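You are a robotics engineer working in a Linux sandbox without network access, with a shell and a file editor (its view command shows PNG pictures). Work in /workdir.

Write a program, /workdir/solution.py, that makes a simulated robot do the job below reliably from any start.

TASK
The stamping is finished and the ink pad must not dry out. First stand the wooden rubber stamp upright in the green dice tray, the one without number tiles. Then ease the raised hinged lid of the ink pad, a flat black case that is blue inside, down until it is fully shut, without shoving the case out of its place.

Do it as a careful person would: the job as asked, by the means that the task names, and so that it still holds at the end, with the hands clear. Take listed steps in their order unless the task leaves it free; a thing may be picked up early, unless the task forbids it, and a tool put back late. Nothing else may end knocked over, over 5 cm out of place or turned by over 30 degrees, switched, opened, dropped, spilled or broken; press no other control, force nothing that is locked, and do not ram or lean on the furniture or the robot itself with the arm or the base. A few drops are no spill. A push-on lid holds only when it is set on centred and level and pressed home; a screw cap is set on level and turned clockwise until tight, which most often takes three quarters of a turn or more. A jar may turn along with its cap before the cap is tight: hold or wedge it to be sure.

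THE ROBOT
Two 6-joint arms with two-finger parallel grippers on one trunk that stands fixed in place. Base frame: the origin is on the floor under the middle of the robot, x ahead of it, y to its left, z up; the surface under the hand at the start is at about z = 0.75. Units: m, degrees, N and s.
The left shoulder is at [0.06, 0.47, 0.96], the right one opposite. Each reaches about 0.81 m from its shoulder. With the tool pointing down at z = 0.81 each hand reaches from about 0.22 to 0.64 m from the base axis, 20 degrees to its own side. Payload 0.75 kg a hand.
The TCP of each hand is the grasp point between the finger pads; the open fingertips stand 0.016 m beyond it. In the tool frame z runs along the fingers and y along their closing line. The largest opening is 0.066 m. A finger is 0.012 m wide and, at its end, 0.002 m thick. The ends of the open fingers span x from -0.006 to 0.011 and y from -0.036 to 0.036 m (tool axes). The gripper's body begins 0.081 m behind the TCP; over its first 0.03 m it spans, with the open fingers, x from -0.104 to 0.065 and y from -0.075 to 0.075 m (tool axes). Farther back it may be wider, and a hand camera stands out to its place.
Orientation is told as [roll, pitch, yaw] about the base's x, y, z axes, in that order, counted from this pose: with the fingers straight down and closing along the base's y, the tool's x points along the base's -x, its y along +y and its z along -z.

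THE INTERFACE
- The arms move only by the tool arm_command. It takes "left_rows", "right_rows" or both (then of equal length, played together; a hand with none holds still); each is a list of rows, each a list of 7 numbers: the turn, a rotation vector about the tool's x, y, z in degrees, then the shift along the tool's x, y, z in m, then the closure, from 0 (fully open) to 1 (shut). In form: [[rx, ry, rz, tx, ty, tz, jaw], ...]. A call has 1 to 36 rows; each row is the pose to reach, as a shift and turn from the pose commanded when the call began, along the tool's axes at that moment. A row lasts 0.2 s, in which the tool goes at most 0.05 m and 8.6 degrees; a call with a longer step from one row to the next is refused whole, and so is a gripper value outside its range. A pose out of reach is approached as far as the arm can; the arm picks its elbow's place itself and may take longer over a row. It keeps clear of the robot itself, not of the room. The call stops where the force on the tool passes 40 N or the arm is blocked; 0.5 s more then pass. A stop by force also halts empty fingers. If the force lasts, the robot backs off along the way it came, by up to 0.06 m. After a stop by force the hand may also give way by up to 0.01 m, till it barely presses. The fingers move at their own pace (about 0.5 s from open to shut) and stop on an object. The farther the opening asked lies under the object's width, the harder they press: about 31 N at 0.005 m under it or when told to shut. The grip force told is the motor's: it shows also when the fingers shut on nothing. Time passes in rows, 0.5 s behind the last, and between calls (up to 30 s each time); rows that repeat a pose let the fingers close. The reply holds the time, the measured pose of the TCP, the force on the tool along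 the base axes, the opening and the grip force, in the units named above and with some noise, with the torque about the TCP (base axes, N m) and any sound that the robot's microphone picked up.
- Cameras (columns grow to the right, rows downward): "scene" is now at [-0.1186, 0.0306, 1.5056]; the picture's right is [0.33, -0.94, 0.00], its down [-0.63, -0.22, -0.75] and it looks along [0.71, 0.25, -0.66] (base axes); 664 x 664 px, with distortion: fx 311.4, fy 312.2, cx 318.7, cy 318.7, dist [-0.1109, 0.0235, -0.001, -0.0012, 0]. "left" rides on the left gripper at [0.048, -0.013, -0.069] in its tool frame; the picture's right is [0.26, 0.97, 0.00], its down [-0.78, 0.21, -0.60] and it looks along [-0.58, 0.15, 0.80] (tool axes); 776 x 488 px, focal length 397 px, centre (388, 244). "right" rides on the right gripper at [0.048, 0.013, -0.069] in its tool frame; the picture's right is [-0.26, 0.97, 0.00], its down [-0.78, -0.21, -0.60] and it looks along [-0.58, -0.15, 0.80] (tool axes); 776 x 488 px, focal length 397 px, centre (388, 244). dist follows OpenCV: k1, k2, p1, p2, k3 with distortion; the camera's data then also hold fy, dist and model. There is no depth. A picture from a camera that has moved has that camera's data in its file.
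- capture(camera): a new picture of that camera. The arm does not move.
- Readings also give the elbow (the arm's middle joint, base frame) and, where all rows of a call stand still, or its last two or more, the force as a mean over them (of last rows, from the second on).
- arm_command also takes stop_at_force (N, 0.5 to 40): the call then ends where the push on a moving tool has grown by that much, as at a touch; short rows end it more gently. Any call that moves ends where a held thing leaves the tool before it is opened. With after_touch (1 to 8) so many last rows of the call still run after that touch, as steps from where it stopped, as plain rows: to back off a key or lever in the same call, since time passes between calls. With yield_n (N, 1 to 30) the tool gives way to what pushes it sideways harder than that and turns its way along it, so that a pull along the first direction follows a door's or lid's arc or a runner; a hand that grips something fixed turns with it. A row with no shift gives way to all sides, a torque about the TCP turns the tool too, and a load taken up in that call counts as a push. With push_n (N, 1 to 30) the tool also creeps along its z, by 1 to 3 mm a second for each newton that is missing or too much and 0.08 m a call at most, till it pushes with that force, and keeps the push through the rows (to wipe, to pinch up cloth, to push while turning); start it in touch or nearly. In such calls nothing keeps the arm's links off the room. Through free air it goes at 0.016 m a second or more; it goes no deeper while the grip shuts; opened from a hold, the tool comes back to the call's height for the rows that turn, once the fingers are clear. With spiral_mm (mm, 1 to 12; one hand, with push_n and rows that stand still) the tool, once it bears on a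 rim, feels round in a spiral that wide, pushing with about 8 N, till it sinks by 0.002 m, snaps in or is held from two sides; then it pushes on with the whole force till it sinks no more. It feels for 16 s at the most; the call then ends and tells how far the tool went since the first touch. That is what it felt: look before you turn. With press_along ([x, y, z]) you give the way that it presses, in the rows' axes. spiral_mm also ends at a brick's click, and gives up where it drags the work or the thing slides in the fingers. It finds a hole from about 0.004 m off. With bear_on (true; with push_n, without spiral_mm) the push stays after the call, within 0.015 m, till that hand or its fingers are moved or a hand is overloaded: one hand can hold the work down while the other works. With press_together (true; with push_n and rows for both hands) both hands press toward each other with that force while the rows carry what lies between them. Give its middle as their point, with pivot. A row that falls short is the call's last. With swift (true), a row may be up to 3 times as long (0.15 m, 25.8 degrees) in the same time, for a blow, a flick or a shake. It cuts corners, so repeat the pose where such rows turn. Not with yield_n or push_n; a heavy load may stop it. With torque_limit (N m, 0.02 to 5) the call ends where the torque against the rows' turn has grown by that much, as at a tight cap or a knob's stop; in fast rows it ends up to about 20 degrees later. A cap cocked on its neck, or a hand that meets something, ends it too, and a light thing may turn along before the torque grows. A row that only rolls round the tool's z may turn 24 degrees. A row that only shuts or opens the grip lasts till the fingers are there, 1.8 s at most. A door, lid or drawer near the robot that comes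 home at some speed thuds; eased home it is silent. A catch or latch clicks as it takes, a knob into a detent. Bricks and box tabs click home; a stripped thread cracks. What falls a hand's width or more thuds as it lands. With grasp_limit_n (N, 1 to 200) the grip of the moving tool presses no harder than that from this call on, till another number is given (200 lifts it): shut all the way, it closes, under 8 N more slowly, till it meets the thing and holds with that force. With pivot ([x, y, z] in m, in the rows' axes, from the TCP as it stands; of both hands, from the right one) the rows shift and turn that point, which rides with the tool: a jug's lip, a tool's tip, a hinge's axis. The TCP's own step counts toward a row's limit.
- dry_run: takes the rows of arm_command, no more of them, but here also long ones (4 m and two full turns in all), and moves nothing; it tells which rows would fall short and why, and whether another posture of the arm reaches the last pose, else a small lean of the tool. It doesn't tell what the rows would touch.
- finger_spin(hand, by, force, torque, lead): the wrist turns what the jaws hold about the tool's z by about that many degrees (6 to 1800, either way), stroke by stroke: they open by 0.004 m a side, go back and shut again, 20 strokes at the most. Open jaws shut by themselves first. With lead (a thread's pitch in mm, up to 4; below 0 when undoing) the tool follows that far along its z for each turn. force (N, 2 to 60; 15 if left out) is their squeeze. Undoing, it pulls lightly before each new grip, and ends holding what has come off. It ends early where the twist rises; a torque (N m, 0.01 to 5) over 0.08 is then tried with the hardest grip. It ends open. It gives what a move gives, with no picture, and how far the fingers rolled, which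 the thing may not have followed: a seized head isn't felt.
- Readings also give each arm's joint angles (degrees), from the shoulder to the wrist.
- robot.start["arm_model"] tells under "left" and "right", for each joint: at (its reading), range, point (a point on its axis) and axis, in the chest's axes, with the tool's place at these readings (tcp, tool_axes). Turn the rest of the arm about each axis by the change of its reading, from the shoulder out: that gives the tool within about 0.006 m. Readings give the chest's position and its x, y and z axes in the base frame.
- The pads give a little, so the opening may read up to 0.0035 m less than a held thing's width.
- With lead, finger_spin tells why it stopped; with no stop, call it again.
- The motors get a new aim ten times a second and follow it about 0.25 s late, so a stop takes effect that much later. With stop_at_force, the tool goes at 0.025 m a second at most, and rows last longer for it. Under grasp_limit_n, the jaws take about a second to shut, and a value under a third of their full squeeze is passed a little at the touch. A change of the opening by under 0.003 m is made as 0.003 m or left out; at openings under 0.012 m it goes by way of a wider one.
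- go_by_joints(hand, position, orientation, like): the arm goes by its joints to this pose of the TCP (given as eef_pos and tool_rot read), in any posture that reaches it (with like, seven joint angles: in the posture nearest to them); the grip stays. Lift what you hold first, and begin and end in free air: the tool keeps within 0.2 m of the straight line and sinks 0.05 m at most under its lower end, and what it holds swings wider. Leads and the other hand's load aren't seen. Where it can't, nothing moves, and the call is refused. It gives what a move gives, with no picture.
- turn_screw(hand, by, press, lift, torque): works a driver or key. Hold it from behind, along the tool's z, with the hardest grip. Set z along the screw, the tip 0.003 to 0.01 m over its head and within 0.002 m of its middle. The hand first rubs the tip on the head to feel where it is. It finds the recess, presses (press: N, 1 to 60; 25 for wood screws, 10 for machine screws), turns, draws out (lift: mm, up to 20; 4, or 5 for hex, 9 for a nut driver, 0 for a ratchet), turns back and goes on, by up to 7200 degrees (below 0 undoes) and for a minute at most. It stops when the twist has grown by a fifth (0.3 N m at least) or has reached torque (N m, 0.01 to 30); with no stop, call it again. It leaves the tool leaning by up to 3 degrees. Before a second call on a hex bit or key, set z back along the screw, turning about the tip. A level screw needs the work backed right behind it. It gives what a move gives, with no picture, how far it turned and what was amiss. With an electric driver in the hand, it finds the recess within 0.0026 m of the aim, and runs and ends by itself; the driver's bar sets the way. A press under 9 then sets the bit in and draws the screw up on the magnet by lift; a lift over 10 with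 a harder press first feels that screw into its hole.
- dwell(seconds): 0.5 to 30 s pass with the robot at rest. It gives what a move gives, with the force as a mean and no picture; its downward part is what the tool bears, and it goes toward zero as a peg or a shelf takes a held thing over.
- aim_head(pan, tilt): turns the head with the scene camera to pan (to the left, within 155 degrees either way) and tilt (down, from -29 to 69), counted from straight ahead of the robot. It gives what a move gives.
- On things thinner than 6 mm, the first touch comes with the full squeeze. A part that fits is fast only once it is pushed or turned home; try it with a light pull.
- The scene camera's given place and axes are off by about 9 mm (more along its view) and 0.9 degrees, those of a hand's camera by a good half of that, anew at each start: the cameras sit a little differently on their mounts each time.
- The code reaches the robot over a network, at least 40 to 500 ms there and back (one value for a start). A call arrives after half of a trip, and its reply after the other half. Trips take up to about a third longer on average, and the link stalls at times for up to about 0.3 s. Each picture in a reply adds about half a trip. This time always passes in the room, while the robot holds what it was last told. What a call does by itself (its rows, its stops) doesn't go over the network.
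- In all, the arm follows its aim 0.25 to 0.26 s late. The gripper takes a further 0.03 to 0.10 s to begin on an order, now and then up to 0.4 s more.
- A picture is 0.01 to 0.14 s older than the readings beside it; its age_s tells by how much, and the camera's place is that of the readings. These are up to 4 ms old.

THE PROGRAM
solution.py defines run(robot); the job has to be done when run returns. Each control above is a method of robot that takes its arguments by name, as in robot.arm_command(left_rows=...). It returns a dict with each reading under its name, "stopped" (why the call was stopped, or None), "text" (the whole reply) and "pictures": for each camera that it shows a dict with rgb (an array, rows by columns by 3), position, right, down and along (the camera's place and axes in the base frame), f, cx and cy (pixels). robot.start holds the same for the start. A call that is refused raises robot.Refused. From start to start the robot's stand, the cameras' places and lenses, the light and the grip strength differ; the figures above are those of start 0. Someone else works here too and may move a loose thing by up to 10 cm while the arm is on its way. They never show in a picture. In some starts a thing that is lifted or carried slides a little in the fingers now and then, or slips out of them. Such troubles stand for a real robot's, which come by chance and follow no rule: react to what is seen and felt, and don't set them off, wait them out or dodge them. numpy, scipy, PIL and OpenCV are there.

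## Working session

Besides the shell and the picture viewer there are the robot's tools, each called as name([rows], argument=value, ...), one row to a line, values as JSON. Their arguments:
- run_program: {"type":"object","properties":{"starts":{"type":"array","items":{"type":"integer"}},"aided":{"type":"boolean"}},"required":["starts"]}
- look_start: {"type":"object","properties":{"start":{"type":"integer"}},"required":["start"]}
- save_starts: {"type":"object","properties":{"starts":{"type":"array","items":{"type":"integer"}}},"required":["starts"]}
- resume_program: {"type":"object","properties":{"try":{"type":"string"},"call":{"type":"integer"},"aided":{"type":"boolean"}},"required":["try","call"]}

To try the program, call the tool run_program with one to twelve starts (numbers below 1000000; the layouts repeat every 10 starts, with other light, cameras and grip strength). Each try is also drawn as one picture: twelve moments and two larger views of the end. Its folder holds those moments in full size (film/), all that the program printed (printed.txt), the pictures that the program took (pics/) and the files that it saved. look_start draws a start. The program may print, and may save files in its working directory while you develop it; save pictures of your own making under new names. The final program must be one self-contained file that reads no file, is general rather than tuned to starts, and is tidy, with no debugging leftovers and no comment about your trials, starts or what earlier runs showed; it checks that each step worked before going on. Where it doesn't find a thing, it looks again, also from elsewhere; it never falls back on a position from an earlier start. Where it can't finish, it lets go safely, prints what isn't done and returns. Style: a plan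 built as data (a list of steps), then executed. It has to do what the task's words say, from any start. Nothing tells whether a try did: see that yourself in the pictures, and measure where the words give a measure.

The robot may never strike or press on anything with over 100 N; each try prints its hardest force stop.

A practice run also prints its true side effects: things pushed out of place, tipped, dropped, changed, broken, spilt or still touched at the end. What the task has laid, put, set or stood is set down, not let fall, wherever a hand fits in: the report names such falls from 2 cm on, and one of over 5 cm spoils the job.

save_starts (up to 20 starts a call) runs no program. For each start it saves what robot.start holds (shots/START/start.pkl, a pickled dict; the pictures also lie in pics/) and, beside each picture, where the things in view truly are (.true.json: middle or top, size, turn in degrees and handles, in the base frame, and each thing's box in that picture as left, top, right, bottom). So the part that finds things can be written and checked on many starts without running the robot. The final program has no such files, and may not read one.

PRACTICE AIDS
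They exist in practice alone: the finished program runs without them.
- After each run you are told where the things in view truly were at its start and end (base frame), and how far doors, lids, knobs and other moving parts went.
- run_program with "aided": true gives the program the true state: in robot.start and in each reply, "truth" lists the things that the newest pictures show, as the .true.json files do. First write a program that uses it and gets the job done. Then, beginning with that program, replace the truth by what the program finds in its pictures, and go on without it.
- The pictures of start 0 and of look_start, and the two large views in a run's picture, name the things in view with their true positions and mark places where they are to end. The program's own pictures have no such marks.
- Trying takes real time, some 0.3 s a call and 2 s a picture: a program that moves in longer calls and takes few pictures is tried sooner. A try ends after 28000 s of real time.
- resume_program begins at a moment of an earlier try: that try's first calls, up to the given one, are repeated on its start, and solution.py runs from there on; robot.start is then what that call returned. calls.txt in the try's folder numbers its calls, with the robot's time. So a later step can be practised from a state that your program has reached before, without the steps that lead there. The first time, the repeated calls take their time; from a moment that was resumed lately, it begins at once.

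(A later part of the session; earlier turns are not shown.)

View /workdir/view/z.png

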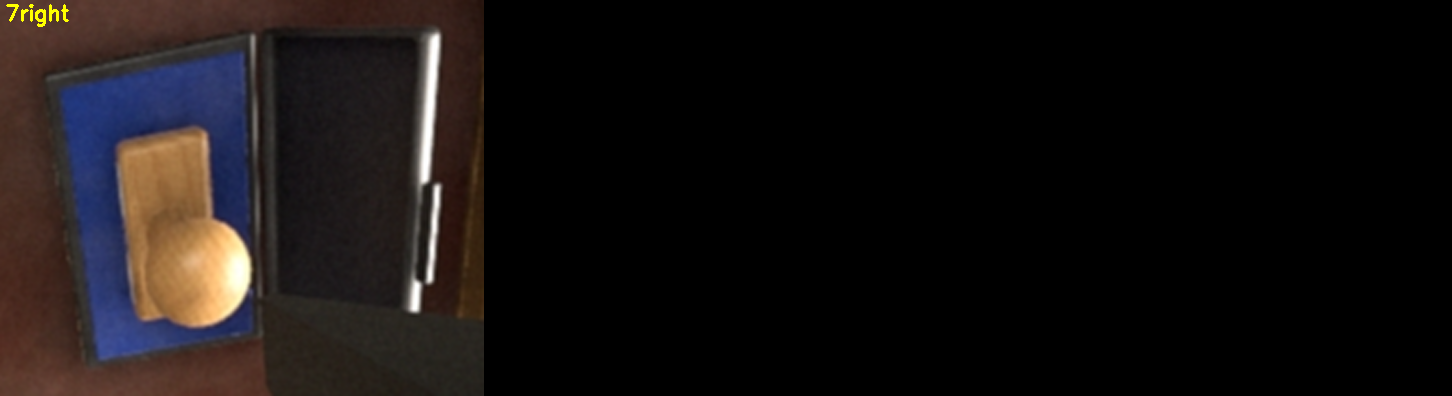

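```bash
cd /workdir; mkdir -p exp; cat > exp/lib.py <<'E'
import numpy as np, pickle, cv2
from scipy.spatial.transform import Rotation as Rot
np.set_printoptions(precision=4, suppress=True, linewidth=160)
R0 = np.diag([-1., 1., -1.])
SH = {'left': np.array([.06, .47, .96]), 'right': np.array([.06, -.47, .96])}
def toolR(rpy): return Rot.from_euler('xyz', rpy, degrees=True).as_matrix() @ R0
def aimR(az, tilt, roll=0):
    return (Rot.from_euler('z', az, degrees=True) * Rot.from_euler('y', -tilt, degrees=True)).as_matrix() @ R0 @ Rot.from_euler('z', roll, degrees=True).as_matrix()
class Bot:
    def __init__(s, robot):
        s.r = robot; s.last = robot.start; s.log = []; s.truth = robot.start.get('truth')
        s.cmd = {h: s.pose(h) for h in SH}; s.jaw = {h: 0. for h in SH}
    def pose(s, h): return np.array(s.last[h + '_eef_pos']), toolR(s.last[h + '_tool_rot'])
    def note(s, rep, tag):
        if 'left_eef_pos' in rep: s.last = rep
        if rep.get('truth'): s.truth = rep['truth']
        s.log.append((tag, rep)); return rep
    def path(s, h, poses, jaw=None, hold=0, tag='', **kw):
        p0, R = s.cmd[h]
        if jaw is not None: s.jaw[h] = jaw
        rows = [list(Rot.from_matrix(R.T @ Rk).as_rotvec(degrees=True)) + list(R.T @ (pk - p0)) + [s.jaw[h]] for pk, Rk in poses]
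        rows = [[float(v) for v in r] for r in rows]
        rows += [rows[-1]] * hold
        rep = s.note(s.r.arm_command(**{h + '_rows': rows}, **kw), tag)
        s.cmd[h] = poses[-1]
        p, Rm = s.pose(h)
        print(tag, 't', rep['clock'], 'cmd', poses[-1][0], 'err mm', np.round((p - poses[-1][0]) * 1e3, 1), 'rot', np.round(Rot.from_matrix(Rm @ poses[-1][1].T).as_rotvec(degrees=True), 1), 'F', rep[h + '_wrist_force'], 'w', rep[h + '_gripper_width'], 'stop', rep['stopped'], list(rep['pictures']))
        if rep['stopped']: s.cmd[h] = s.pose(h); print(rep['text'][:400])
        return rep
    def move(s, h, p=None, R=None, step=.03, astep=6, **kw):
        p0, Ra = s.cmd[h]
        p = p0 if p is None else np.array(p, float); R = Ra if R is None else R
        rv = Rot.from_matrix(R @ Ra.T).as_rotvec()
        n = int(max(1, np.ceil(np.linalg.norm(p - p0) / step), np.ceil(np.degrees(np.linalg.norm(rv)) / astep)))
        n = min(n, 36 - kw.get('hold', 0))
        return s.path(h, [(p0 + (p - p0) * k / n, Rot.from_rotvec(rv * k / n).as_matrix() @ Ra) for k in range(1, n + 1)], **kw)
    def cap(s, c, tag=''): return s.note(s.r.capture(camera=c), tag or 'cap ' + c)
    def thing(s, name, key='centre'):
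        t = s.truth['things'] if isinstance(s.truth, dict) else s.truth
        return [x for x in t if x['name'] == name and key in x][0]
    def save(s): pickle.dump(s.log, open('log.pkl', 'wb'))
E
cat > exp/e1.py <<'E'
def run(robot):
    b = Bot(robot)
    print(type(b.truth), str(b.truth)[:300])
    st = np.array(b.thing('rubber stamp')['handles'][0]); tray = np.array(b.thing('dice tray', 'top')['top'])
    lid = b.thing('ink pad lid')
    b.move('left', [.30, .42, 1.05], tag='park')
    print(b.last['text'])
    b.move('right', st + [-.12, -.05, .17], aimR(0, 0), tag='look0'); r=b.cap('right'); print(r['text'], list(r))
    b.cap('scene')
    az = 55
    R = aimR(az, 35)
    b.move('right', st + [-.06, -.09, .15], aimR(az, 0), tag='look1'); b.cap('right')
    for d in (.10, .05, .025):
        b.move('right', st - d * R[:, 2], R, tag=f'pre{d}'); b.cap('right')
    b.move('right', st, R, step=.01, tag='at'); 
    for i in range(2):
        b.move('right', b.cmd['right'][0] + st - b.pose('right')[0], R, tag='fix')
    b.cap('right')
    b.move('right', jaw=1, hold=5, tag='grip', grasp_limit_n=15); b.cap('right')
    print(b.last['text'])
    b.move('right', b.cmd['right'][0] + [0, 0, .11], step=.015, tag='lift'); b.cap('right'); b.cap('scene')
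    goal = tray + [-.02, -.02, .061]
    b.move('right', goal + [0, 0, .11], aimR(62, 35), step=.02, tag='carry'); b.cap('right')
    print(b.last['text'])
    b.move('right', goal + [0, 0, .03], step=.015, tag='down'); b.cap('right')
    b.move('right', goal + [0, 0, -.01], step=.004, tag='touch', stop_at_force=4); b.cap('right'); b.cap('scene')
    print(b.last['text'])
    b.move('right', jaw=0, hold=4, tag='open'); b.cap('right')
    R = b.cmd['right'][1]
    b.move('right', b.cmd['right'][0] - .05 * R[:, 2] + [0, 0, .04], step=.01, tag='back'); b.cap('right')
    # lid
    piv = np.array(lid['pivot'])
    R = aimR(55, 15)
    b.move('right', piv + [0, -.06, .16], R, tag='lidlook'); b.cap('right')
    b.move('right', piv + [0, .055, .13], R, jaw=1, tag='lidabove'); b.cap('right')
    def tip(a, r=.06): return piv + r * np.array([0, -np.cos(np.radians(a)), np.sin(np.radians(a))]) - .016 * R[:, 2]
    b.move('right', piv + [0, .05, .06] - .016 * R[:, 2], step=.01, tag='behind')
    b.cap('right')
    prev = 125
    for a in range(110, 0, -10):
        b.path('right', [(tip(x) + [0, 0, .005], R) for x in np.linspace(prev, a, 4)[1:]], tag=f'arc{a}'); prev = a
        b.cap('scene'); print('   lid', b.thing('ink pad lid')['now'], b.thing('ink pad')['centre'], b.thing('ink pad')['yaw'], [l for l in b.log[-2][1]['text'].split('\n') if 'ound' in l])
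    b.move('right', b.cmd['right'][0] + [0, 0, .1], tag='up'); b.cap('right'); b.cap('scene')
    b.save()
E
cat exp/lib.py exp/e1.py > solution.py
```

```text
(no output)
```

run_program(starts=[3], aided=true)

```text
start 3: the program ran to its end; ended at 52 s after 63 calls; force stops 0; side effects: ink pad was pushed out of place; picture: runs/002_start3/film.png
truly, at the start (base frame, m): rubber stamp middle [0.37, -0.09, 0.801], turned 0.0 degrees; dice tray top [0.4, 0.12, 0.756], turned -2.0 degrees; ink pad lid middle [0.37, -0.036, 0.792], turned to 111.3 degrees (shut 0.0, open 150.0); ink pad middle [0.37, -0.09, 0.756], turned 0.0 degrees; dice tray middle [0.4, 0.12, 0.769], turned 0.0 degrees; blue die middle [0.662, 0.108, 0.759], turned -86.0 degrees; blue die middle [0.661, 0.127, 0.759], turned -83.0 degrees; dice tower middle [0.38, -0.56, 0.865], turned -90.0 degrees; pen cap middle [0.651, 0.224, 0.756], turned 77.0 degrees; card box right tab middle [0.724, -0.156, 0.76], turned to 80.0 degrees (shut 90.0, open 95.0); folded card leaf middle [0.651, 0.253, 0.764], turned to 0.6 degrees (shut -50.0, open 120.0); card box tongue middle [0.744, -0.136, 0.769], turned to -7.0 degrees (shut 0.0, open 95.0)
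truly, at the end (base frame, m): rubber stamp middle [0.379, 0.102, 0.795], turned 17.0 degrees; dice tray top [0.4, 0.12, 0.756], turned -2.0 degrees; ink pad lid middle [0.372, -0.141, 0.757], turned to 175.0 degrees (shut 0.0, open 150.0); ink pad middle [0.379, -0.215, 0.756], turned 5.0 degrees; dice tray middle [0.4, 0.12, 0.769], turned 0.0 degrees; card box right tab middle [0.724, -0.156, 0.76], turned to 80.0 degrees (shut 90.0, open 95.0); blue die middle [0.662, 0.108, 0.759], turned -86.0 degrees; card box tongue middle [0.744, -0.136, 0.769], turned to -7.0 degrees (shut 0.0, open 95.0); card box flap middle [0.743, -0.135, 0.758], turned to 37.0 degrees (shut 0.0, open 90.0); blue die middle [0.661, 0.127, 0.759], turned -83.0 degrees; card box middle [0.774, -0.177, 0.76], turned -144.0 degrees
truly, parts that move: ink pad lid turns from 0 (shut) to 150 (open) degrees: 111.3 at the start, 111.3 to 175 on the way, 175 at the end; card box right tab turns from 90 (shut) to 95 (open) degrees: 80 at the start, 80 to 80 on the way, 80 at the end; folded card leaf turns from -50 (shut) to 120 (open) degrees: 0.6 at the start, 0.6 to 0.6 on the way, 0.6 at the end; card box tongue turns from 0 (shut) to 95 (open) degrees: -7 at the start, -7 to -7 on the way, -7 at the end; card box flap turns from 0 (shut) to 90 (open) degrees: 37 at the start, 37 to 37 on the way, 37 at the end
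 t 31.0 cmd [0.3686 0.0745 0.9066] err mm [ -0.6   0.3 -10. ] rot [-0.5  0.5  0.2] F [11.8, 20.3, -3.3] w 0.0661 stop None []
lidlook t 33.1 cmd [ 0.37  -0.114  0.919] err mm [-0.6  2.2 -2. ] rot [0.2 0.2 0.2] F [11.8, 13.4, -2.4] w 0.0661 stop None []
lidabove t 34.6 cmd [0.37  0.001 0.889] err mm [-0.2 -0.5  8.3] rot [ 0.8 -0.2 -0. ] F [-11.0, -18.4, -1.5] w 0.031 stop None []
behind t 36.4 cmd [ 0.3676 -0.0074  0.8345] err mm [-0.8  3.3 15.7] rot [ 1.3 -0.6 -0. ] F [2.3, 4.0, 5.9] w 0.0 stop None []
arc110 t 37.6 cmd [ 0.3676 -0.0369  0.8358] err mm [-4.  -0.  -5.8] rot [-0.4  0.6 -0. ] F [11.3, 18.7, -4.9] w 0.0 stop None []
   lid 121.4 [0.37, -0.123, 0.756] 1.0 []
arc100 t 38.9 cmd [ 0.3676 -0.047   0.8385] err mm [-4.4 -0.2 -4.6] rot [-0.3  0.6  0.1] F [10.8, 16.6, -3.1] w 0.0 stop None []
   lid 116.2 [0.37, -0.128, 0.756] 1.0 []
arc90 t 40.1 cmd [ 0.3676 -0.0574  0.8395] err mm [-4.1  0.7 -4. ] rot [-0.2  0.5 -0. ] F [11.4, 17.1, -3.7] w 0.0 stop None []
   lid 114.4 [0.371, -0.135, 0.756] 2.0 []
arc80 t 41.3 cmd [ 0.3676 -0.0678  0.8385] err mm [-3.5  0.  -4. ] rot [-0.2  0.6  0. ] F [11.0, 16.7, -2.3] w 0.0 stop None []
   lid 115.8 [0.372, -0.148, 0.756] 2.0 []
arc70 t 42.6 cmd [ 0.3676 -0.0779  0.8358] err mm [-3.9  0.  -3.5] rot [-0.2  0.6  0. ] F [11.0, 16.0, -3.1] w 0.0 stop None []
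   lid 118.9 [0.373, -0.161, 0.756] 3.0 []
arc60 t 43.8 cmd [ 0.3676 -0.0874  0.8314] err mm [-3.8  0.2 -4.5] rot [-0.2  0.7  0. ] F [10.0, 15.6, -4.1] w 0.0 stop None []
   lid 125.9 [0.374, -0.178, 0.756] 3.0 []
arc50 t 45.0 cmd [ 0.3676 -0.096   0.8254] err mm [-4.3  0.3 -4.4] rot [-0.2  0.7  0.1] F [10.8, 14.6, -4.9] w 0.0 stop None []
   lid 133.7 [0.376, -0.193, 0.756] 4.0 []
arc40 t 46.3 cmd [ 0.3676 -0.1034  0.818 ] err mm [-3.7  0.4 -3.7] rot [-0.1  0.7  0. ] F [10.8, 14.3, -5.0] w 0.0 stop None []
   lid 142.4 [0.377, -0.206, 0.756] 4.0 []
arc30 t 47.7 cmd [ 0.3676 -0.1094  0.8095] err mm [-3.5  0.8 -0.7] rot [0.2 0.5 0. ] F [7.2, 9.6, -3.9] w 0.0 stop None []
   lid 175.0 [0.379, -0.215, 0.756] 5.0 []
arc20 t 49.0 cmd [ 0.3676 -0.1138  0.8   ] err mm [-4.4  1.9  5.1] rot [0.3 0.3 0.1] F [8.2, 9.7, 0.7] w 0.0 stop None []
   lid 175.0 [0.379, -0.215, 0.756] 5.0 []
arc10 t 50.2 cmd [ 0.3676 -0.1165  0.7899] err mm [-1.8  3.2 13.1] rot [ 1.  -0.5  0.2] F [3.2, 4.0, 5.2] w 0.0 stop None []
   lid 175.0 [0.379, -0.215, 0.756] 5.0 []
up t 51.6 cmd [ 0.3676 -0.1165  0.8899] err mm [-4.2 -4.1 -9.2] rot [-0.5  1.2  0.2] F [-1.3, -0.8, -8.7] w 0.0 stop None []
```

```bash
cd /workdir; ls runs/002_start3 runs/002_start3/pics | head -30; head -c 7000 runs/002_start3/printed.txt
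```

```text
runs/002_start3:
calls.txt
film
film.png
log.pkl
pics
printed.txt
solution.py

runs/002_start3/pics:
000_left.json
000_left.png
000_right.json
000_right.png
000_scene.json
000_scene.png
003_right.json
003_right.png
004_scene.json
004_scene.png
006_right.json
006_right.png
008_right.json
008_right.png
011_right.json
011_right.png
013_right.json
013_right.png
017_right.json
017_right.png
<class 'list'> [{'name': 'rubber stamp', 'centre': [0.37, -0.09, 0.801], 'size': [0.062, 0.032, 0.078], 'yaw': 0.0, 'tilt': 0, 'foot_top_z': [0.762, 0.84], 'handles': [[0.37, -0.09, 0.823]]}, {'name': 'dice tray', 'top': [0.4, 0.12, 0.756], 'size': [0.2, 0.15], 'yaw': -2.0}, {'name': 'ink pad lid', 'centre': [0.37
park t 3.0 cmd [0.3  0.42 1.05] err mm [ 2.6 -1.3 -0.9] rot [-0.8  0.1 -0.2] F [13.5, -2.9, 4.9] w 0.0661 stop None []
clock: 3.0
left_eef_pos: [0.3026, 0.4187, 1.0491]
left_tool_rot: [-0.2, 0.6, -0.2]
left_wrist_force: [13.5, -2.9, 4.9]
left_wrist_torque: [-0.03, -0.46, -0.01]
left_gripper_width: 0.0661
left_gripper_force: 0.1
left_joint angles: [11.7, -20.6, 0.0, 113.1, 0.3, 88.1, 11.5]
left_elbow: [0.011, 0.4799, 1.2618]
right_eef_pos: [0.3728, -0.1886, 1.0116]
right_tool_rot: [-0.5, 0.5, 0.0]
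right_wrist_force: [-2.5, -1.6, -1.3]
right_wrist_torque: [0.12, -0.07, 0.01]
right_gripper_width: 0.0661
right_gripper_force: 0.1
right_joint angles: [42.0, 12.8, 0.0, 82.6, 0.0, 85.3, 41.9]
right_elbow: [0.153, -0.3869, 1.2391]
left joints allow a turn about the tool's z of: [180.0, -160.0]
chest position: [0.0001, 0.0001, 0.9601]
chest axes: [[1.0, 0.0, 0.0], [0.0, 1.0, 0.0], [0.0, 0.0, 1.0]]
head pan, tilt: [12.8, 47.9]
look0 t 4.5 cmd [ 0.25  -0.14   0.993] err mm [ 2.3 -1.3 -7. ] rot [-1.2  0.5  0.1] F [8.6, 14.0, 3.7] w 0.0661 stop None []
taken ['stopped', 'text', 'taken', 'truth', 'pictures']
look1 t 7.3 cmd [ 0.31  -0.18   0.973] err mm [-0.9  0.2  1.5] rot [-0.1 -0.1 -0.4] F [3.2, 3.7, 3.2] w 0.0661 stop None []
pre0.1 t 9.1 cmd [ 0.3371 -0.137   0.9049] err mm [0.8 2.6 5.7] rot [ 0.1 -0.4  0.3] F [2.6, 2.6, 6.2] w 0.0661 stop None []
pre0.05 t 10.1 cmd [ 0.3536 -0.1135  0.864 ] err mm [ 1.  -1.8  4.1] rot [-0.3 -0.1  0. ] F [-7.3, -9.4, 4.8] w 0.0661 stop None []
pre0.025 t 11.0 cmd [ 0.3618 -0.1017  0.8435] err mm [-0.7 -0.9  2. ] rot [-0.3 -0.1  0. ] F [-7.7, -9.1, 4.9] w 0.0661 stop None []
at t 12.2 cmd [ 0.37  -0.09   0.823] err mm [-0.2 -0.7  1.1] rot [-0.3 -0.  -0. ] F [-7.7, -8.8, 5.7] w 0.0661 stop None []
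fix t 13.0 cmd [ 0.3702 -0.0893  0.8219] err mm [ 0.1 -0.8  1. ] rot [-0.3 -0.   0.1] F [-8.0, -9.1, 6.2] w 0.0661 stop None []
fix t 13.7 cmd [ 0.3699 -0.0892  0.822 ] err mm [ 0.6 -0.6  0.9] rot [-0.3 -0.   0.1] F [-5.1, -6.9, 4.8] w 0.0661 stop None []
grip t 17.1 cmd [ 0.3699 -0.0892  0.822 ] err mm [0.8 0.6 1.2] rot [-0.1 -0.1  0.2] F [-5.5, -7.5, 2.6] w 0.0287 stop None []
clock: 17.1
left_eef_pos: [0.3002, 0.4204, 1.0484]
left_tool_rot: [-0.2, 0.8, 0.0]
left_wrist_force: [5.7, -2.1, 0.8]
left_mean force: [7.27, -2.11, 0.61]
left_wrist_torque: [0.01, -0.17, 0.02]
left_gripper_width: 0.0661
left_gripper_force: 0.1
left_joint angles: [11.4, -21.0, 0.0, 113.5, 0.4, 88.3, 11.3]
left_elbow: [0.009, 0.48, 1.2609]
right_eef_pos: [0.3707, -0.0886, 0.8232]
right_tool_rot: [-0.2, -35.0, 55.3]
right_wrist_force: [-5.5, -7.5, 2.6]
right_mean force: [-6.02, -6.46, 3.5]
right_wrist_torque: [0.0, 0.05, -0.05]
right_gripper_width: 0.0287
right_gripper_force: 15.2
right_joint angles: [49.6, 24.1, 0.0, 113.8, 23.1, 7.9, -27.7]
right_elbow: [0.1748, -0.3351, 1.2101]
right joints allow a turn about the tool's z of: [210.0, -150.0]
chest position: [0.0001, 0.0001, 0.9601]
chest axes: [[1.0, 0.0, 0.0], [0.0, 1.0, 0.0], [0.0, 0.0, 1.0]]
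head pan, tilt: [12.8, 47.9]
lift t 19.4 cmd [ 0.3699 -0.0892  0.932 ] err mm [ -2.4  -4.1 -14.7] rot [-1.5  1.   0.2] F [-0.7, -0.5, -10.8] w 0.0287 stop None []
carry t 22.1 cmd [0.38  0.1   0.927] err mm [ 1.4 -2.3 -0.2] rot [-0.4 -0.3  0. ] F [-13.0, -23.0, -2.2] w 0.0281 stop None []
clock: 22.1
left_eef_pos: [0.3, 0.4206, 1.0487]
left_tool_rot: [-0.2, 0.8, 0.0]
left_wrist_force: [5.2, -2.3, -0.6]
left_wrist_torque: [0.06, -0.12, 0.0]
left_gripper_width: 0.0661
left_gripper_force: 0.0
left_joint angles: [11.3, -21.0, 0.0, 113.5, 0.4, 88.3, 11.3]
left_elbow: [0.009, 0.48, 1.2609]
right_eef_pos: [0.3814, 0.0977, 0.9268]
right_tool_rot: [-0.5, -34.8, 62.3]
right_wrist_force: [-13.0, -23.0, -2.2]
right_wrist_torque: [0.3, -0.19, -0.01]
right_gripper_width: 0.0281
right_gripper_force: 13.5
right_joint angles: [60.3, 41.5, 0.0, 58.9, 0.9, 44.8, -2.3]
right_elbow: [0.1811, -0.2593, 1.1452]
right joints allow a turn about the tool's z of: [170.0, -170.0]
chest position: [0.0001, 0.0001, 0.9601]
chest axes: [[1.0, 0.0, 0.0], [0.0, 1.0, 0.0], [0.0, 0.0, 1.0]]
head pan, tilt: [12.8, 47.9]
down t 23.9 cmd [0.38  0.1   0.847] err mm [2.3 0.4 7.1] rot [-0.1 -0.5  0.1] F [2.4, 5.8, 5.2] w 0.0281 stop None []
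touch t 26.3 cmd [0.38  0.1   0.807] err mm [ 2.2 -0.7 18.3] rot [-0.8 -0.2  0.1] F [-2.3, -4.5, -2.9] w 0.0281 stop stopped in row 9 (right hand): the force on the tool changed by as much as was asked; the commanded pose now lies on the row's line, as far along as the tool got []
clock: 26.3
left_eef_pos: [0.2998, 0.4207, 1.0488]
left_tool_rot: [-0.4, 0.8, 0.1]
left_wrist_force: [-1.5, -0.8, 0.9]
left_wrist_torque: [0.09, 0.06, 0.03]
left_gripper_width: 0.0661
left_gripper_force: 0.0
left_joint angles: [11.2, -21.1, 0.0, 113.5, 0.6, 88.3, 11.1]
left_elbow: [0.009, 0.48, 1.2609]
right_eef_pos: [0.3822, 0.0993, 0.8253]
right_tool_rot: [-0.6, -34.4, 62.4]
right_wrist_force: [
clock: 26.3
left_eef_pos: [0.2998, 0.4207, 1.0488]
left_tool_rot: [-0.4, 0.8, 0.1]
left_wrist_force: [-1.5, -0.8, 0.9]
left_wrist_torque: [0.09, 0.06, 0.03]
left_gripper_width: 0.0661
left_gripper_force: 0.0
left_joint angles: [11.2, -21.1, 0.0, 113.5, 0.6, 88.3, 11.1]
left_elbow: [0.009, 0.48, 1.2609]
right_eef_pos: [0.3822, 0.0993, 0.8253]
right_tool_rot: [-0.6, -34.4, 62.4]
right_wrist_force: [-2.3, -4.5, -2.9]
right_wrist_torque: [0.4, -0.18, 0.02]
right_gripper_width: 0.0281
right_gripper_force: 13.8
right_joint angles: [60.3, 49.4, 0.0, 64.3, 1.0, 32.0, -2.6]
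right_elbow: [0.192, -0.2389, 1.11]
right joints allow a turn about the tool's z of: [170.0, -170.0]
chest position: [0.0001, 0.0001, 0.9601]
chest axes: [[1.0, 0.0, 0.0], [0.0, 1.0, 0.0], [0.0, 0.0, 1.0]]
head pan, tilt: [12.8, 47.9]
stopped in row 9 (right hand): the force on the tool changed by as much as was asked; the commanded pose now lies on the row's line, as far along as the tool got
open t 28.6 cmd [0.3822 0.0993 0.8253] err mm [-0.5  0.3  0.1] rot [0.2 0.1 0. ] F [2.0, 3.9, 0.6] w 0.0661 stop None []
back t 31.0 cmd [0.3686 0.0745 0.9066] err mm [ -0.6   0.3 -10. ] rot [-0.5  0.5  0.2] F [11.8, 20.3, -3.3] w 0.0661 stop None []
lidlook t 33.1 cmd [ 0.37  -0.114  0.919] err mm [-0.6  2.2 -2. ] rot [0.2 0.2 0.2] F [11.8, 13.4, -2.4] w 0.0661 stop None []
lidabove t 34.6 cmd [0.37  0.001 0.889] err mm [-0.2 -0.5  8.3] rot [ 0.8 -0.2 -0. ] F [-11.0, -18.4, -1.5] w 0.031 stop None []
behind t 36.4 cmd [ 0.3676 -0.0074  0.8345] err mm [-0.8  3.3 15.7] rot [ 1.3 -0.6 -0. ] F [2.3, 4.0, 5.9] w 0.0 stop None []
arc110 t 37.6 cmd [ 0.3676 -0.0369  0.8358] err mm [-4.  -0.  -5.8] rot [-0.4  0.6 -0. ] F [11.3, 18.7, -4.9] w 0.0 stop None []
   lid 121.4 [0.37, -0.123, 0.756] 1.0 []
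arc100 t 38.9 cmd [ 0
```

View /workdir/runs/002_start3/film.png

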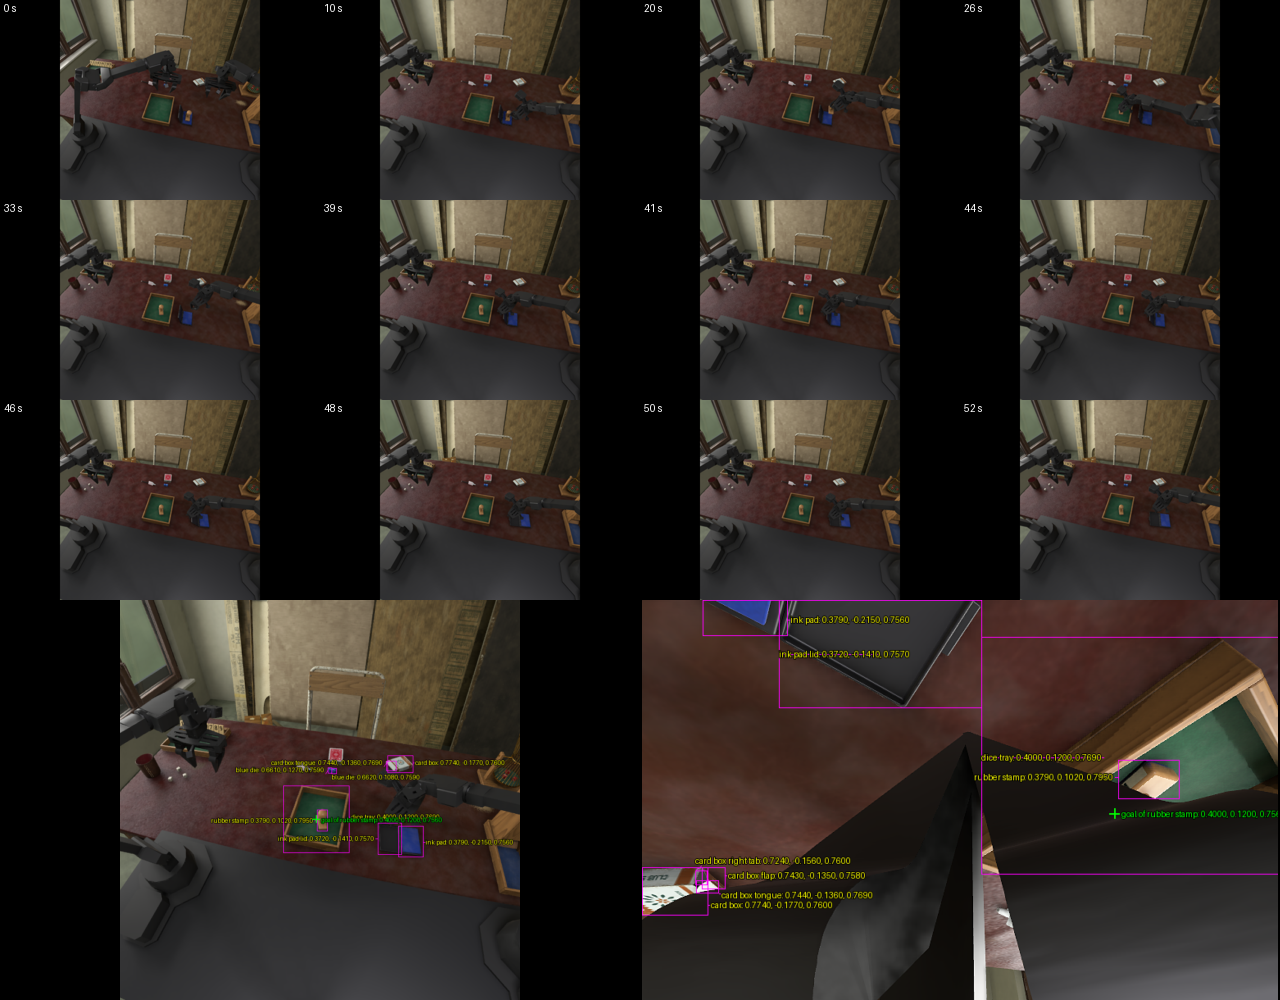

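```bash
cd /workdir; cat > mont.py <<'E'
import sys,cv2,glob,numpy as np,os
def mont(files,out,cols=3,scale=.62,crop=None):
    ims=[]
    for f in files:
        im=cv2.imread(f)
        if crop: im=im[crop[1]:crop[3],crop[0]:crop[2]]
        im=cv2.resize(im,None,fx=scale,fy=scale,interpolation=cv2.INTER_AREA if scale<1 else cv2.INTER_CUBIC)
        cv2.putText(im,os.path.basename(f)[:-4],(4,16),0,.5,(0,255,255),1); ims.append(im)
    h=max(i.shape[0] for i in ims); w=max(i.shape[1] for i in ims)
    ims=[cv2.copyMakeBorder(i,0,h-i.shape[0],0,w-i.shape[1],0) for i in ims]
    while len(ims)%cols: ims.append(ims[0]*0)
    cv2.imwrite(out,np.vstack([np.hstack(ims[i:i+cols]) for i in range(0,len(ims),cols)]))
if __name__=='__main__':
    fs=sorted(glob.glob(sys.argv[1]))
    sl=eval('np.s_['+sys.argv[2]+']') if len(sys.argv)>2 else slice(None)
    fs=fs[sl] if isinstance(sl,slice) else [fs[i] for i in np.atleast_1d(sl)]
    mont(fs,'view/m.png',int(sys.argv[3]) if len(sys.argv)>3 else 3,float(sys.argv[4]) if len(sys.argv)>4 else .62,eval(sys.argv[5]) if len(sys.argv)>5 else None)
    print(len(fs))
E
python3 mont.py 'runs/002_start3/pics/*right.png' 1: 4 .55
```

```text
17
```

View /workdir/view/m.png

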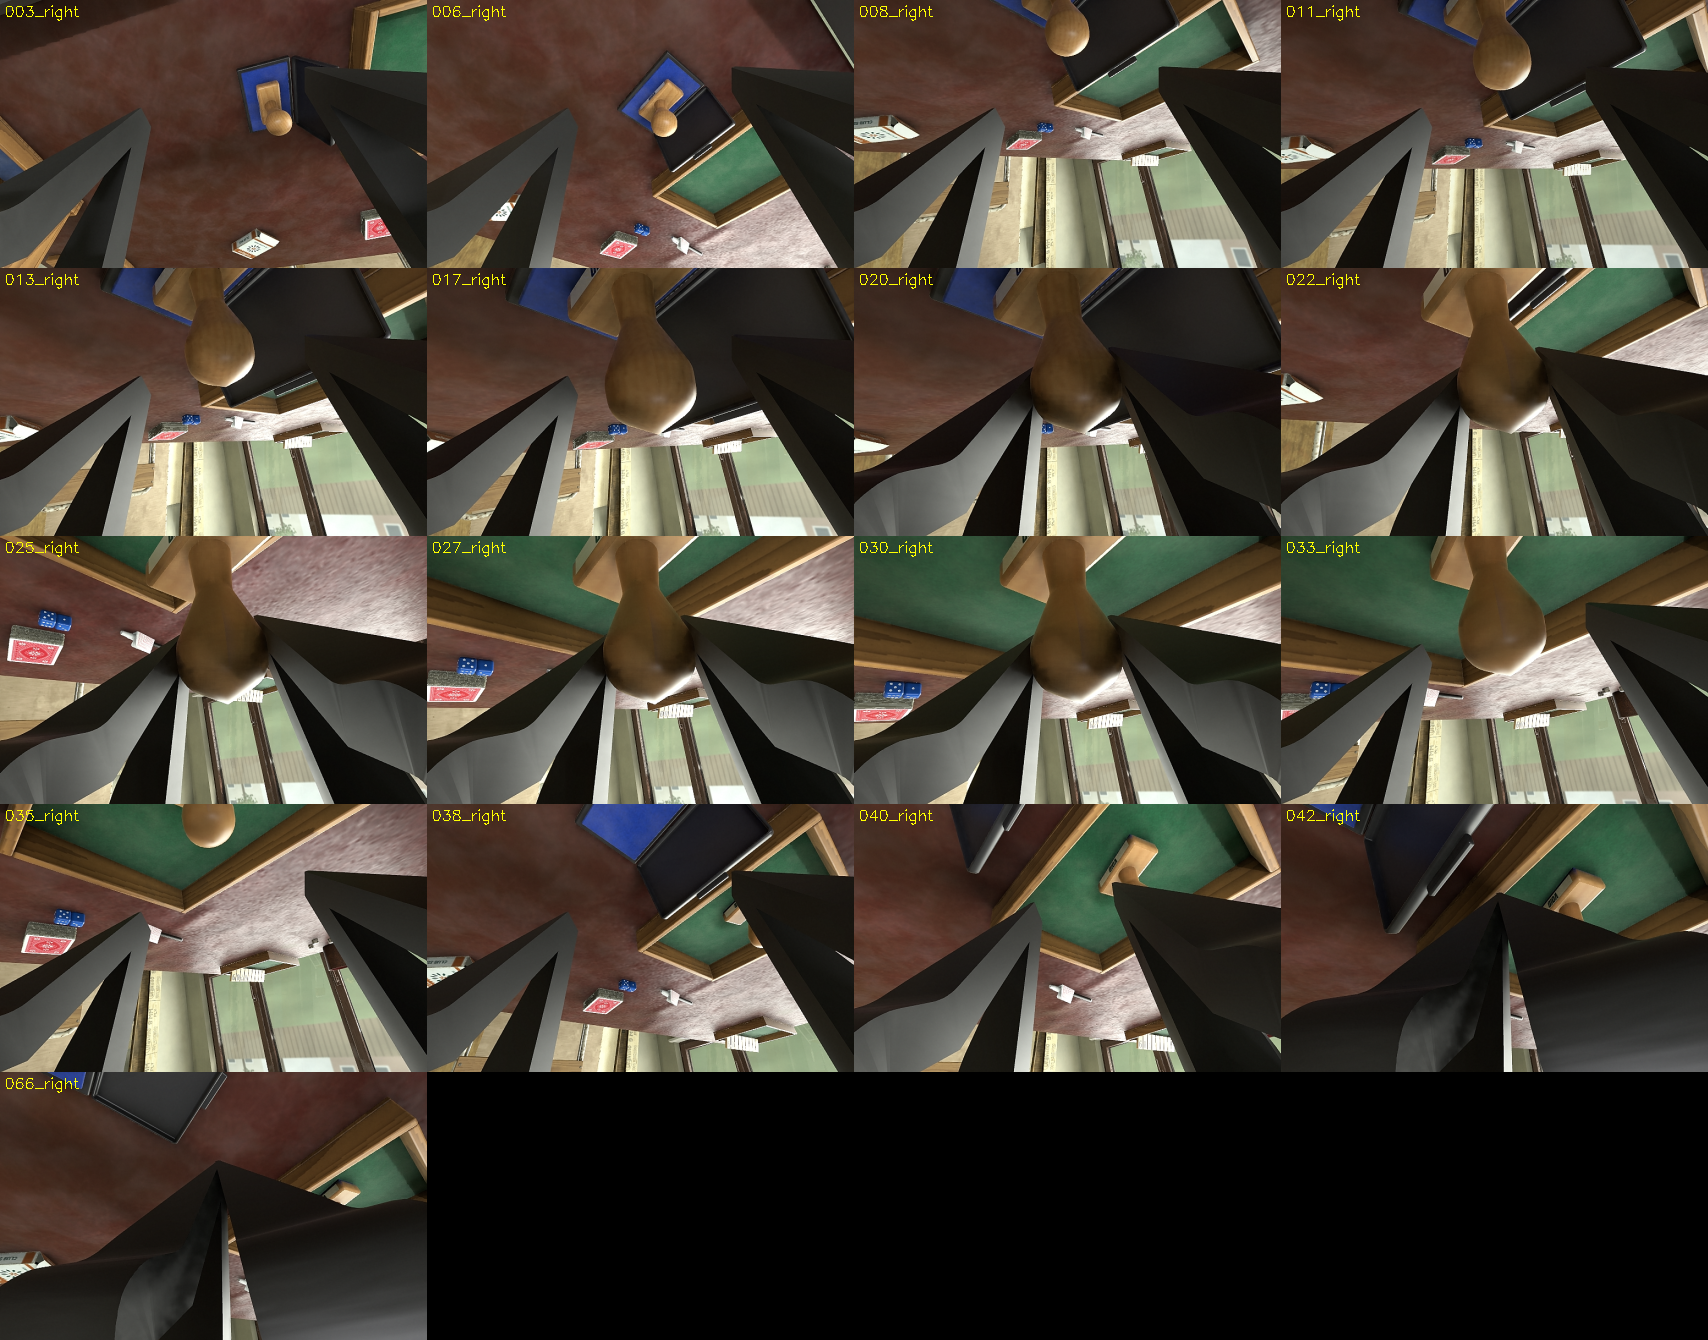

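```bash
cd /workdir; python3 -c "
import pickle
L=pickle.load(open('runs/002_start3/log.pkl','rb'))
for tag,r in L[-14:]:
    t=r.get('truth')
    print(tag,r.get('clock'),[k for k in r if not k.startswith(('left','right'))],[x['now'] for x in t if x['name']=='ink pad lid'] if t else None)
for tag,r in L:
    if 'clock' in r: print(tag, r['right_joint angles'])
" | cut -c1-220 | head -34; head -c 1500 runs/002_start3/calls.txt; python3 mont.py 'runs/002_start3/pics/*right.png' 4,13,15,16 2 1.1
```

```text
cap scene None ['stopped', 'text', 'taken', 'truth', 'pictures'] [125.9]
arc50 45.0 ['stopped', 'text', 'clock', 'chest position', 'chest axes', 'head pan, tilt', 'truth', 'pictures'] [133.4]
cap scene None ['stopped', 'text', 'taken', 'truth', 'pictures'] [133.7]
arc40 46.3 ['stopped', 'text', 'clock', 'chest position', 'chest axes', 'head pan, tilt', 'truth', 'pictures'] [142.1]
cap scene None ['stopped', 'text', 'taken', 'truth', 'pictures'] [142.4]
arc30 47.7 ['stopped', 'text', 'clock', 'chest position', 'chest axes', 'head pan, tilt', 'truth', 'pictures'] [175.0]
cap scene None ['stopped', 'text', 'taken', 'truth', 'pictures'] [175.0]
arc20 49.0 ['stopped', 'text', 'clock', 'chest position', 'chest axes', 'head pan, tilt', 'truth', 'pictures'] [175.0]
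cap scene None ['stopped', 'text', 'taken', 'truth', 'pictures'] [175.0]
arc10 50.2 ['stopped', 'text', 'clock', 'chest position', 'chest axes', 'head pan, tilt', 'truth', 'pictures'] [175.0]
cap scene None ['stopped', 'text', 'taken', 'truth', 'pictures'] [175.0]
up 51.6 ['stopped', 'text', 'clock', 'chest position', 'chest axes', 'head pan, tilt', 'truth', 'pictures'] [175.0]
cap right None ['stopped', 'text', 'taken', 'truth', 'pictures'] [175.0]
cap scene None ['stopped', 'text', 'taken', 'truth', 'pictures'] [175.0]
park [42.0, 12.8, 0.0, 82.6, 0.0, 85.3, 41.9]
look0 [59.8, 6.4, 0.0, 96.2, -0.1, 78.6, 59.6]
look1 [49.4, 6.4, 0.0, 98.6, -0.1, 75.1, -5.2]
pre0.1 [48.8, 4.3, 0.0, 122.9, 11.2, 18.0, -16.3]
pre0.05 [48.8, 13.7, 0.0, 119.5, 15.5, 12.7, -20.4]
pre0.025 [49.4, 18.7, 0.0, 117.2, 17.8, 9.9, -22.4]
at [49.5, 23.7, 0.0, 114.2, 21.9, 8.0, -26.3]
fix [49.5, 24.0, 0.0, 114.0, 22.2, 8.0, -26.7]
fix [49.5, 24.0, 0.0, 113.9, 22.3, 8.0, -26.8]
grip [49.6, 24.1, 0.0, 113.8, 23.1, 7.9, -27.7]
lift [49.5, 12.2, 0.0, 109.2, 7.2, 25.8, -11.4]
carry [60.3, 41.5, 0.0, 58.9, 0.9, 44.8, -2.3]
down [60.3, 46.7, 0.0, 63.8, 1.1, 34.4, -2.7]
touch [60.3, 49.4, 0.0, 64.3, 1.0, 32.0, -2.6]
open [60.3, 49.4, 0.0, 64.3, 1.3, 32.0, -2.8]
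back [60.3, 37.9, 0.0, 71.0, 1.4, 37.5, -2.9]
lidlook [48.3, 17.4, 0.0, 95.8, 2.6, 52.1, -8.3]
lidabove [56.7, 34.9, 0.0, 71.1, -0.3, 58.3, 1.9]
behind [56.7, 36.8, 0.0, 77.3, -0.3, 49.5, 1.9]
arc110 [54.9, 34.7, 0.0, 85.2, 0.4, 46.0, -0.3]
1 3.0 s arm_command
2 4.5 s arm_command
3 4.6 s capture
4 4.7 s capture
5 7.3 s arm_command
6 7.3 s capture
7 9.1 s arm_command
8 9.1 s capture
9 10.1 s arm_command
10 10.2 s capture
11 11.0 s arm_command
12 11.0 s capture
13 12.2 s arm_command
14 13.0 s arm_command
15 13.7 s arm_command
16 13.8 s capture
17 17.1 s arm_command
18 17.2 s capture
19 19.4 s arm_command
20 19.4 s capture
21 19.5 s capture
22 22.1 s arm_command
23 22.1 s capture
24 23.9 s arm_command
25 24.0 s capture
26 26.3 s arm_command
27 26.3 s capture
28 26.4 s capture
29 28.6 s arm_command
30 28.7 s capture
31 31.0 s arm_command
32 31.1 s capture
33 33.1 s arm_command
34 33.1 s capture
35 34.6 s arm_command
36 34.6 s capture
37 36.4 s arm_command
38 36.5 s capture
39 37.6 s arm_command
40 37.7 s capture
41 38.9 s arm_command
42 38.9 s capture
43 40.1 s arm_command
44 40.1 s capture
45 41.3 s arm_command
46 41.4 s capture
47 42.6 s arm_command
48 42.6 s capture
49 43.8 s arm_command
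50 43.9 s capture
51 45.0 s arm_command
52 45.1 s capture
53 46.3 s arm_command
54 46.3 s capture
55 47.7 s arm_command
56 47.8 s capture
57 49.0 s arm_command
58 49.0 s capture
59 50.2 s arm_command
60 50.2 s capture
61 51.6 s arm_command
62 51.7 s capture
63 51.8 s capture
4
```

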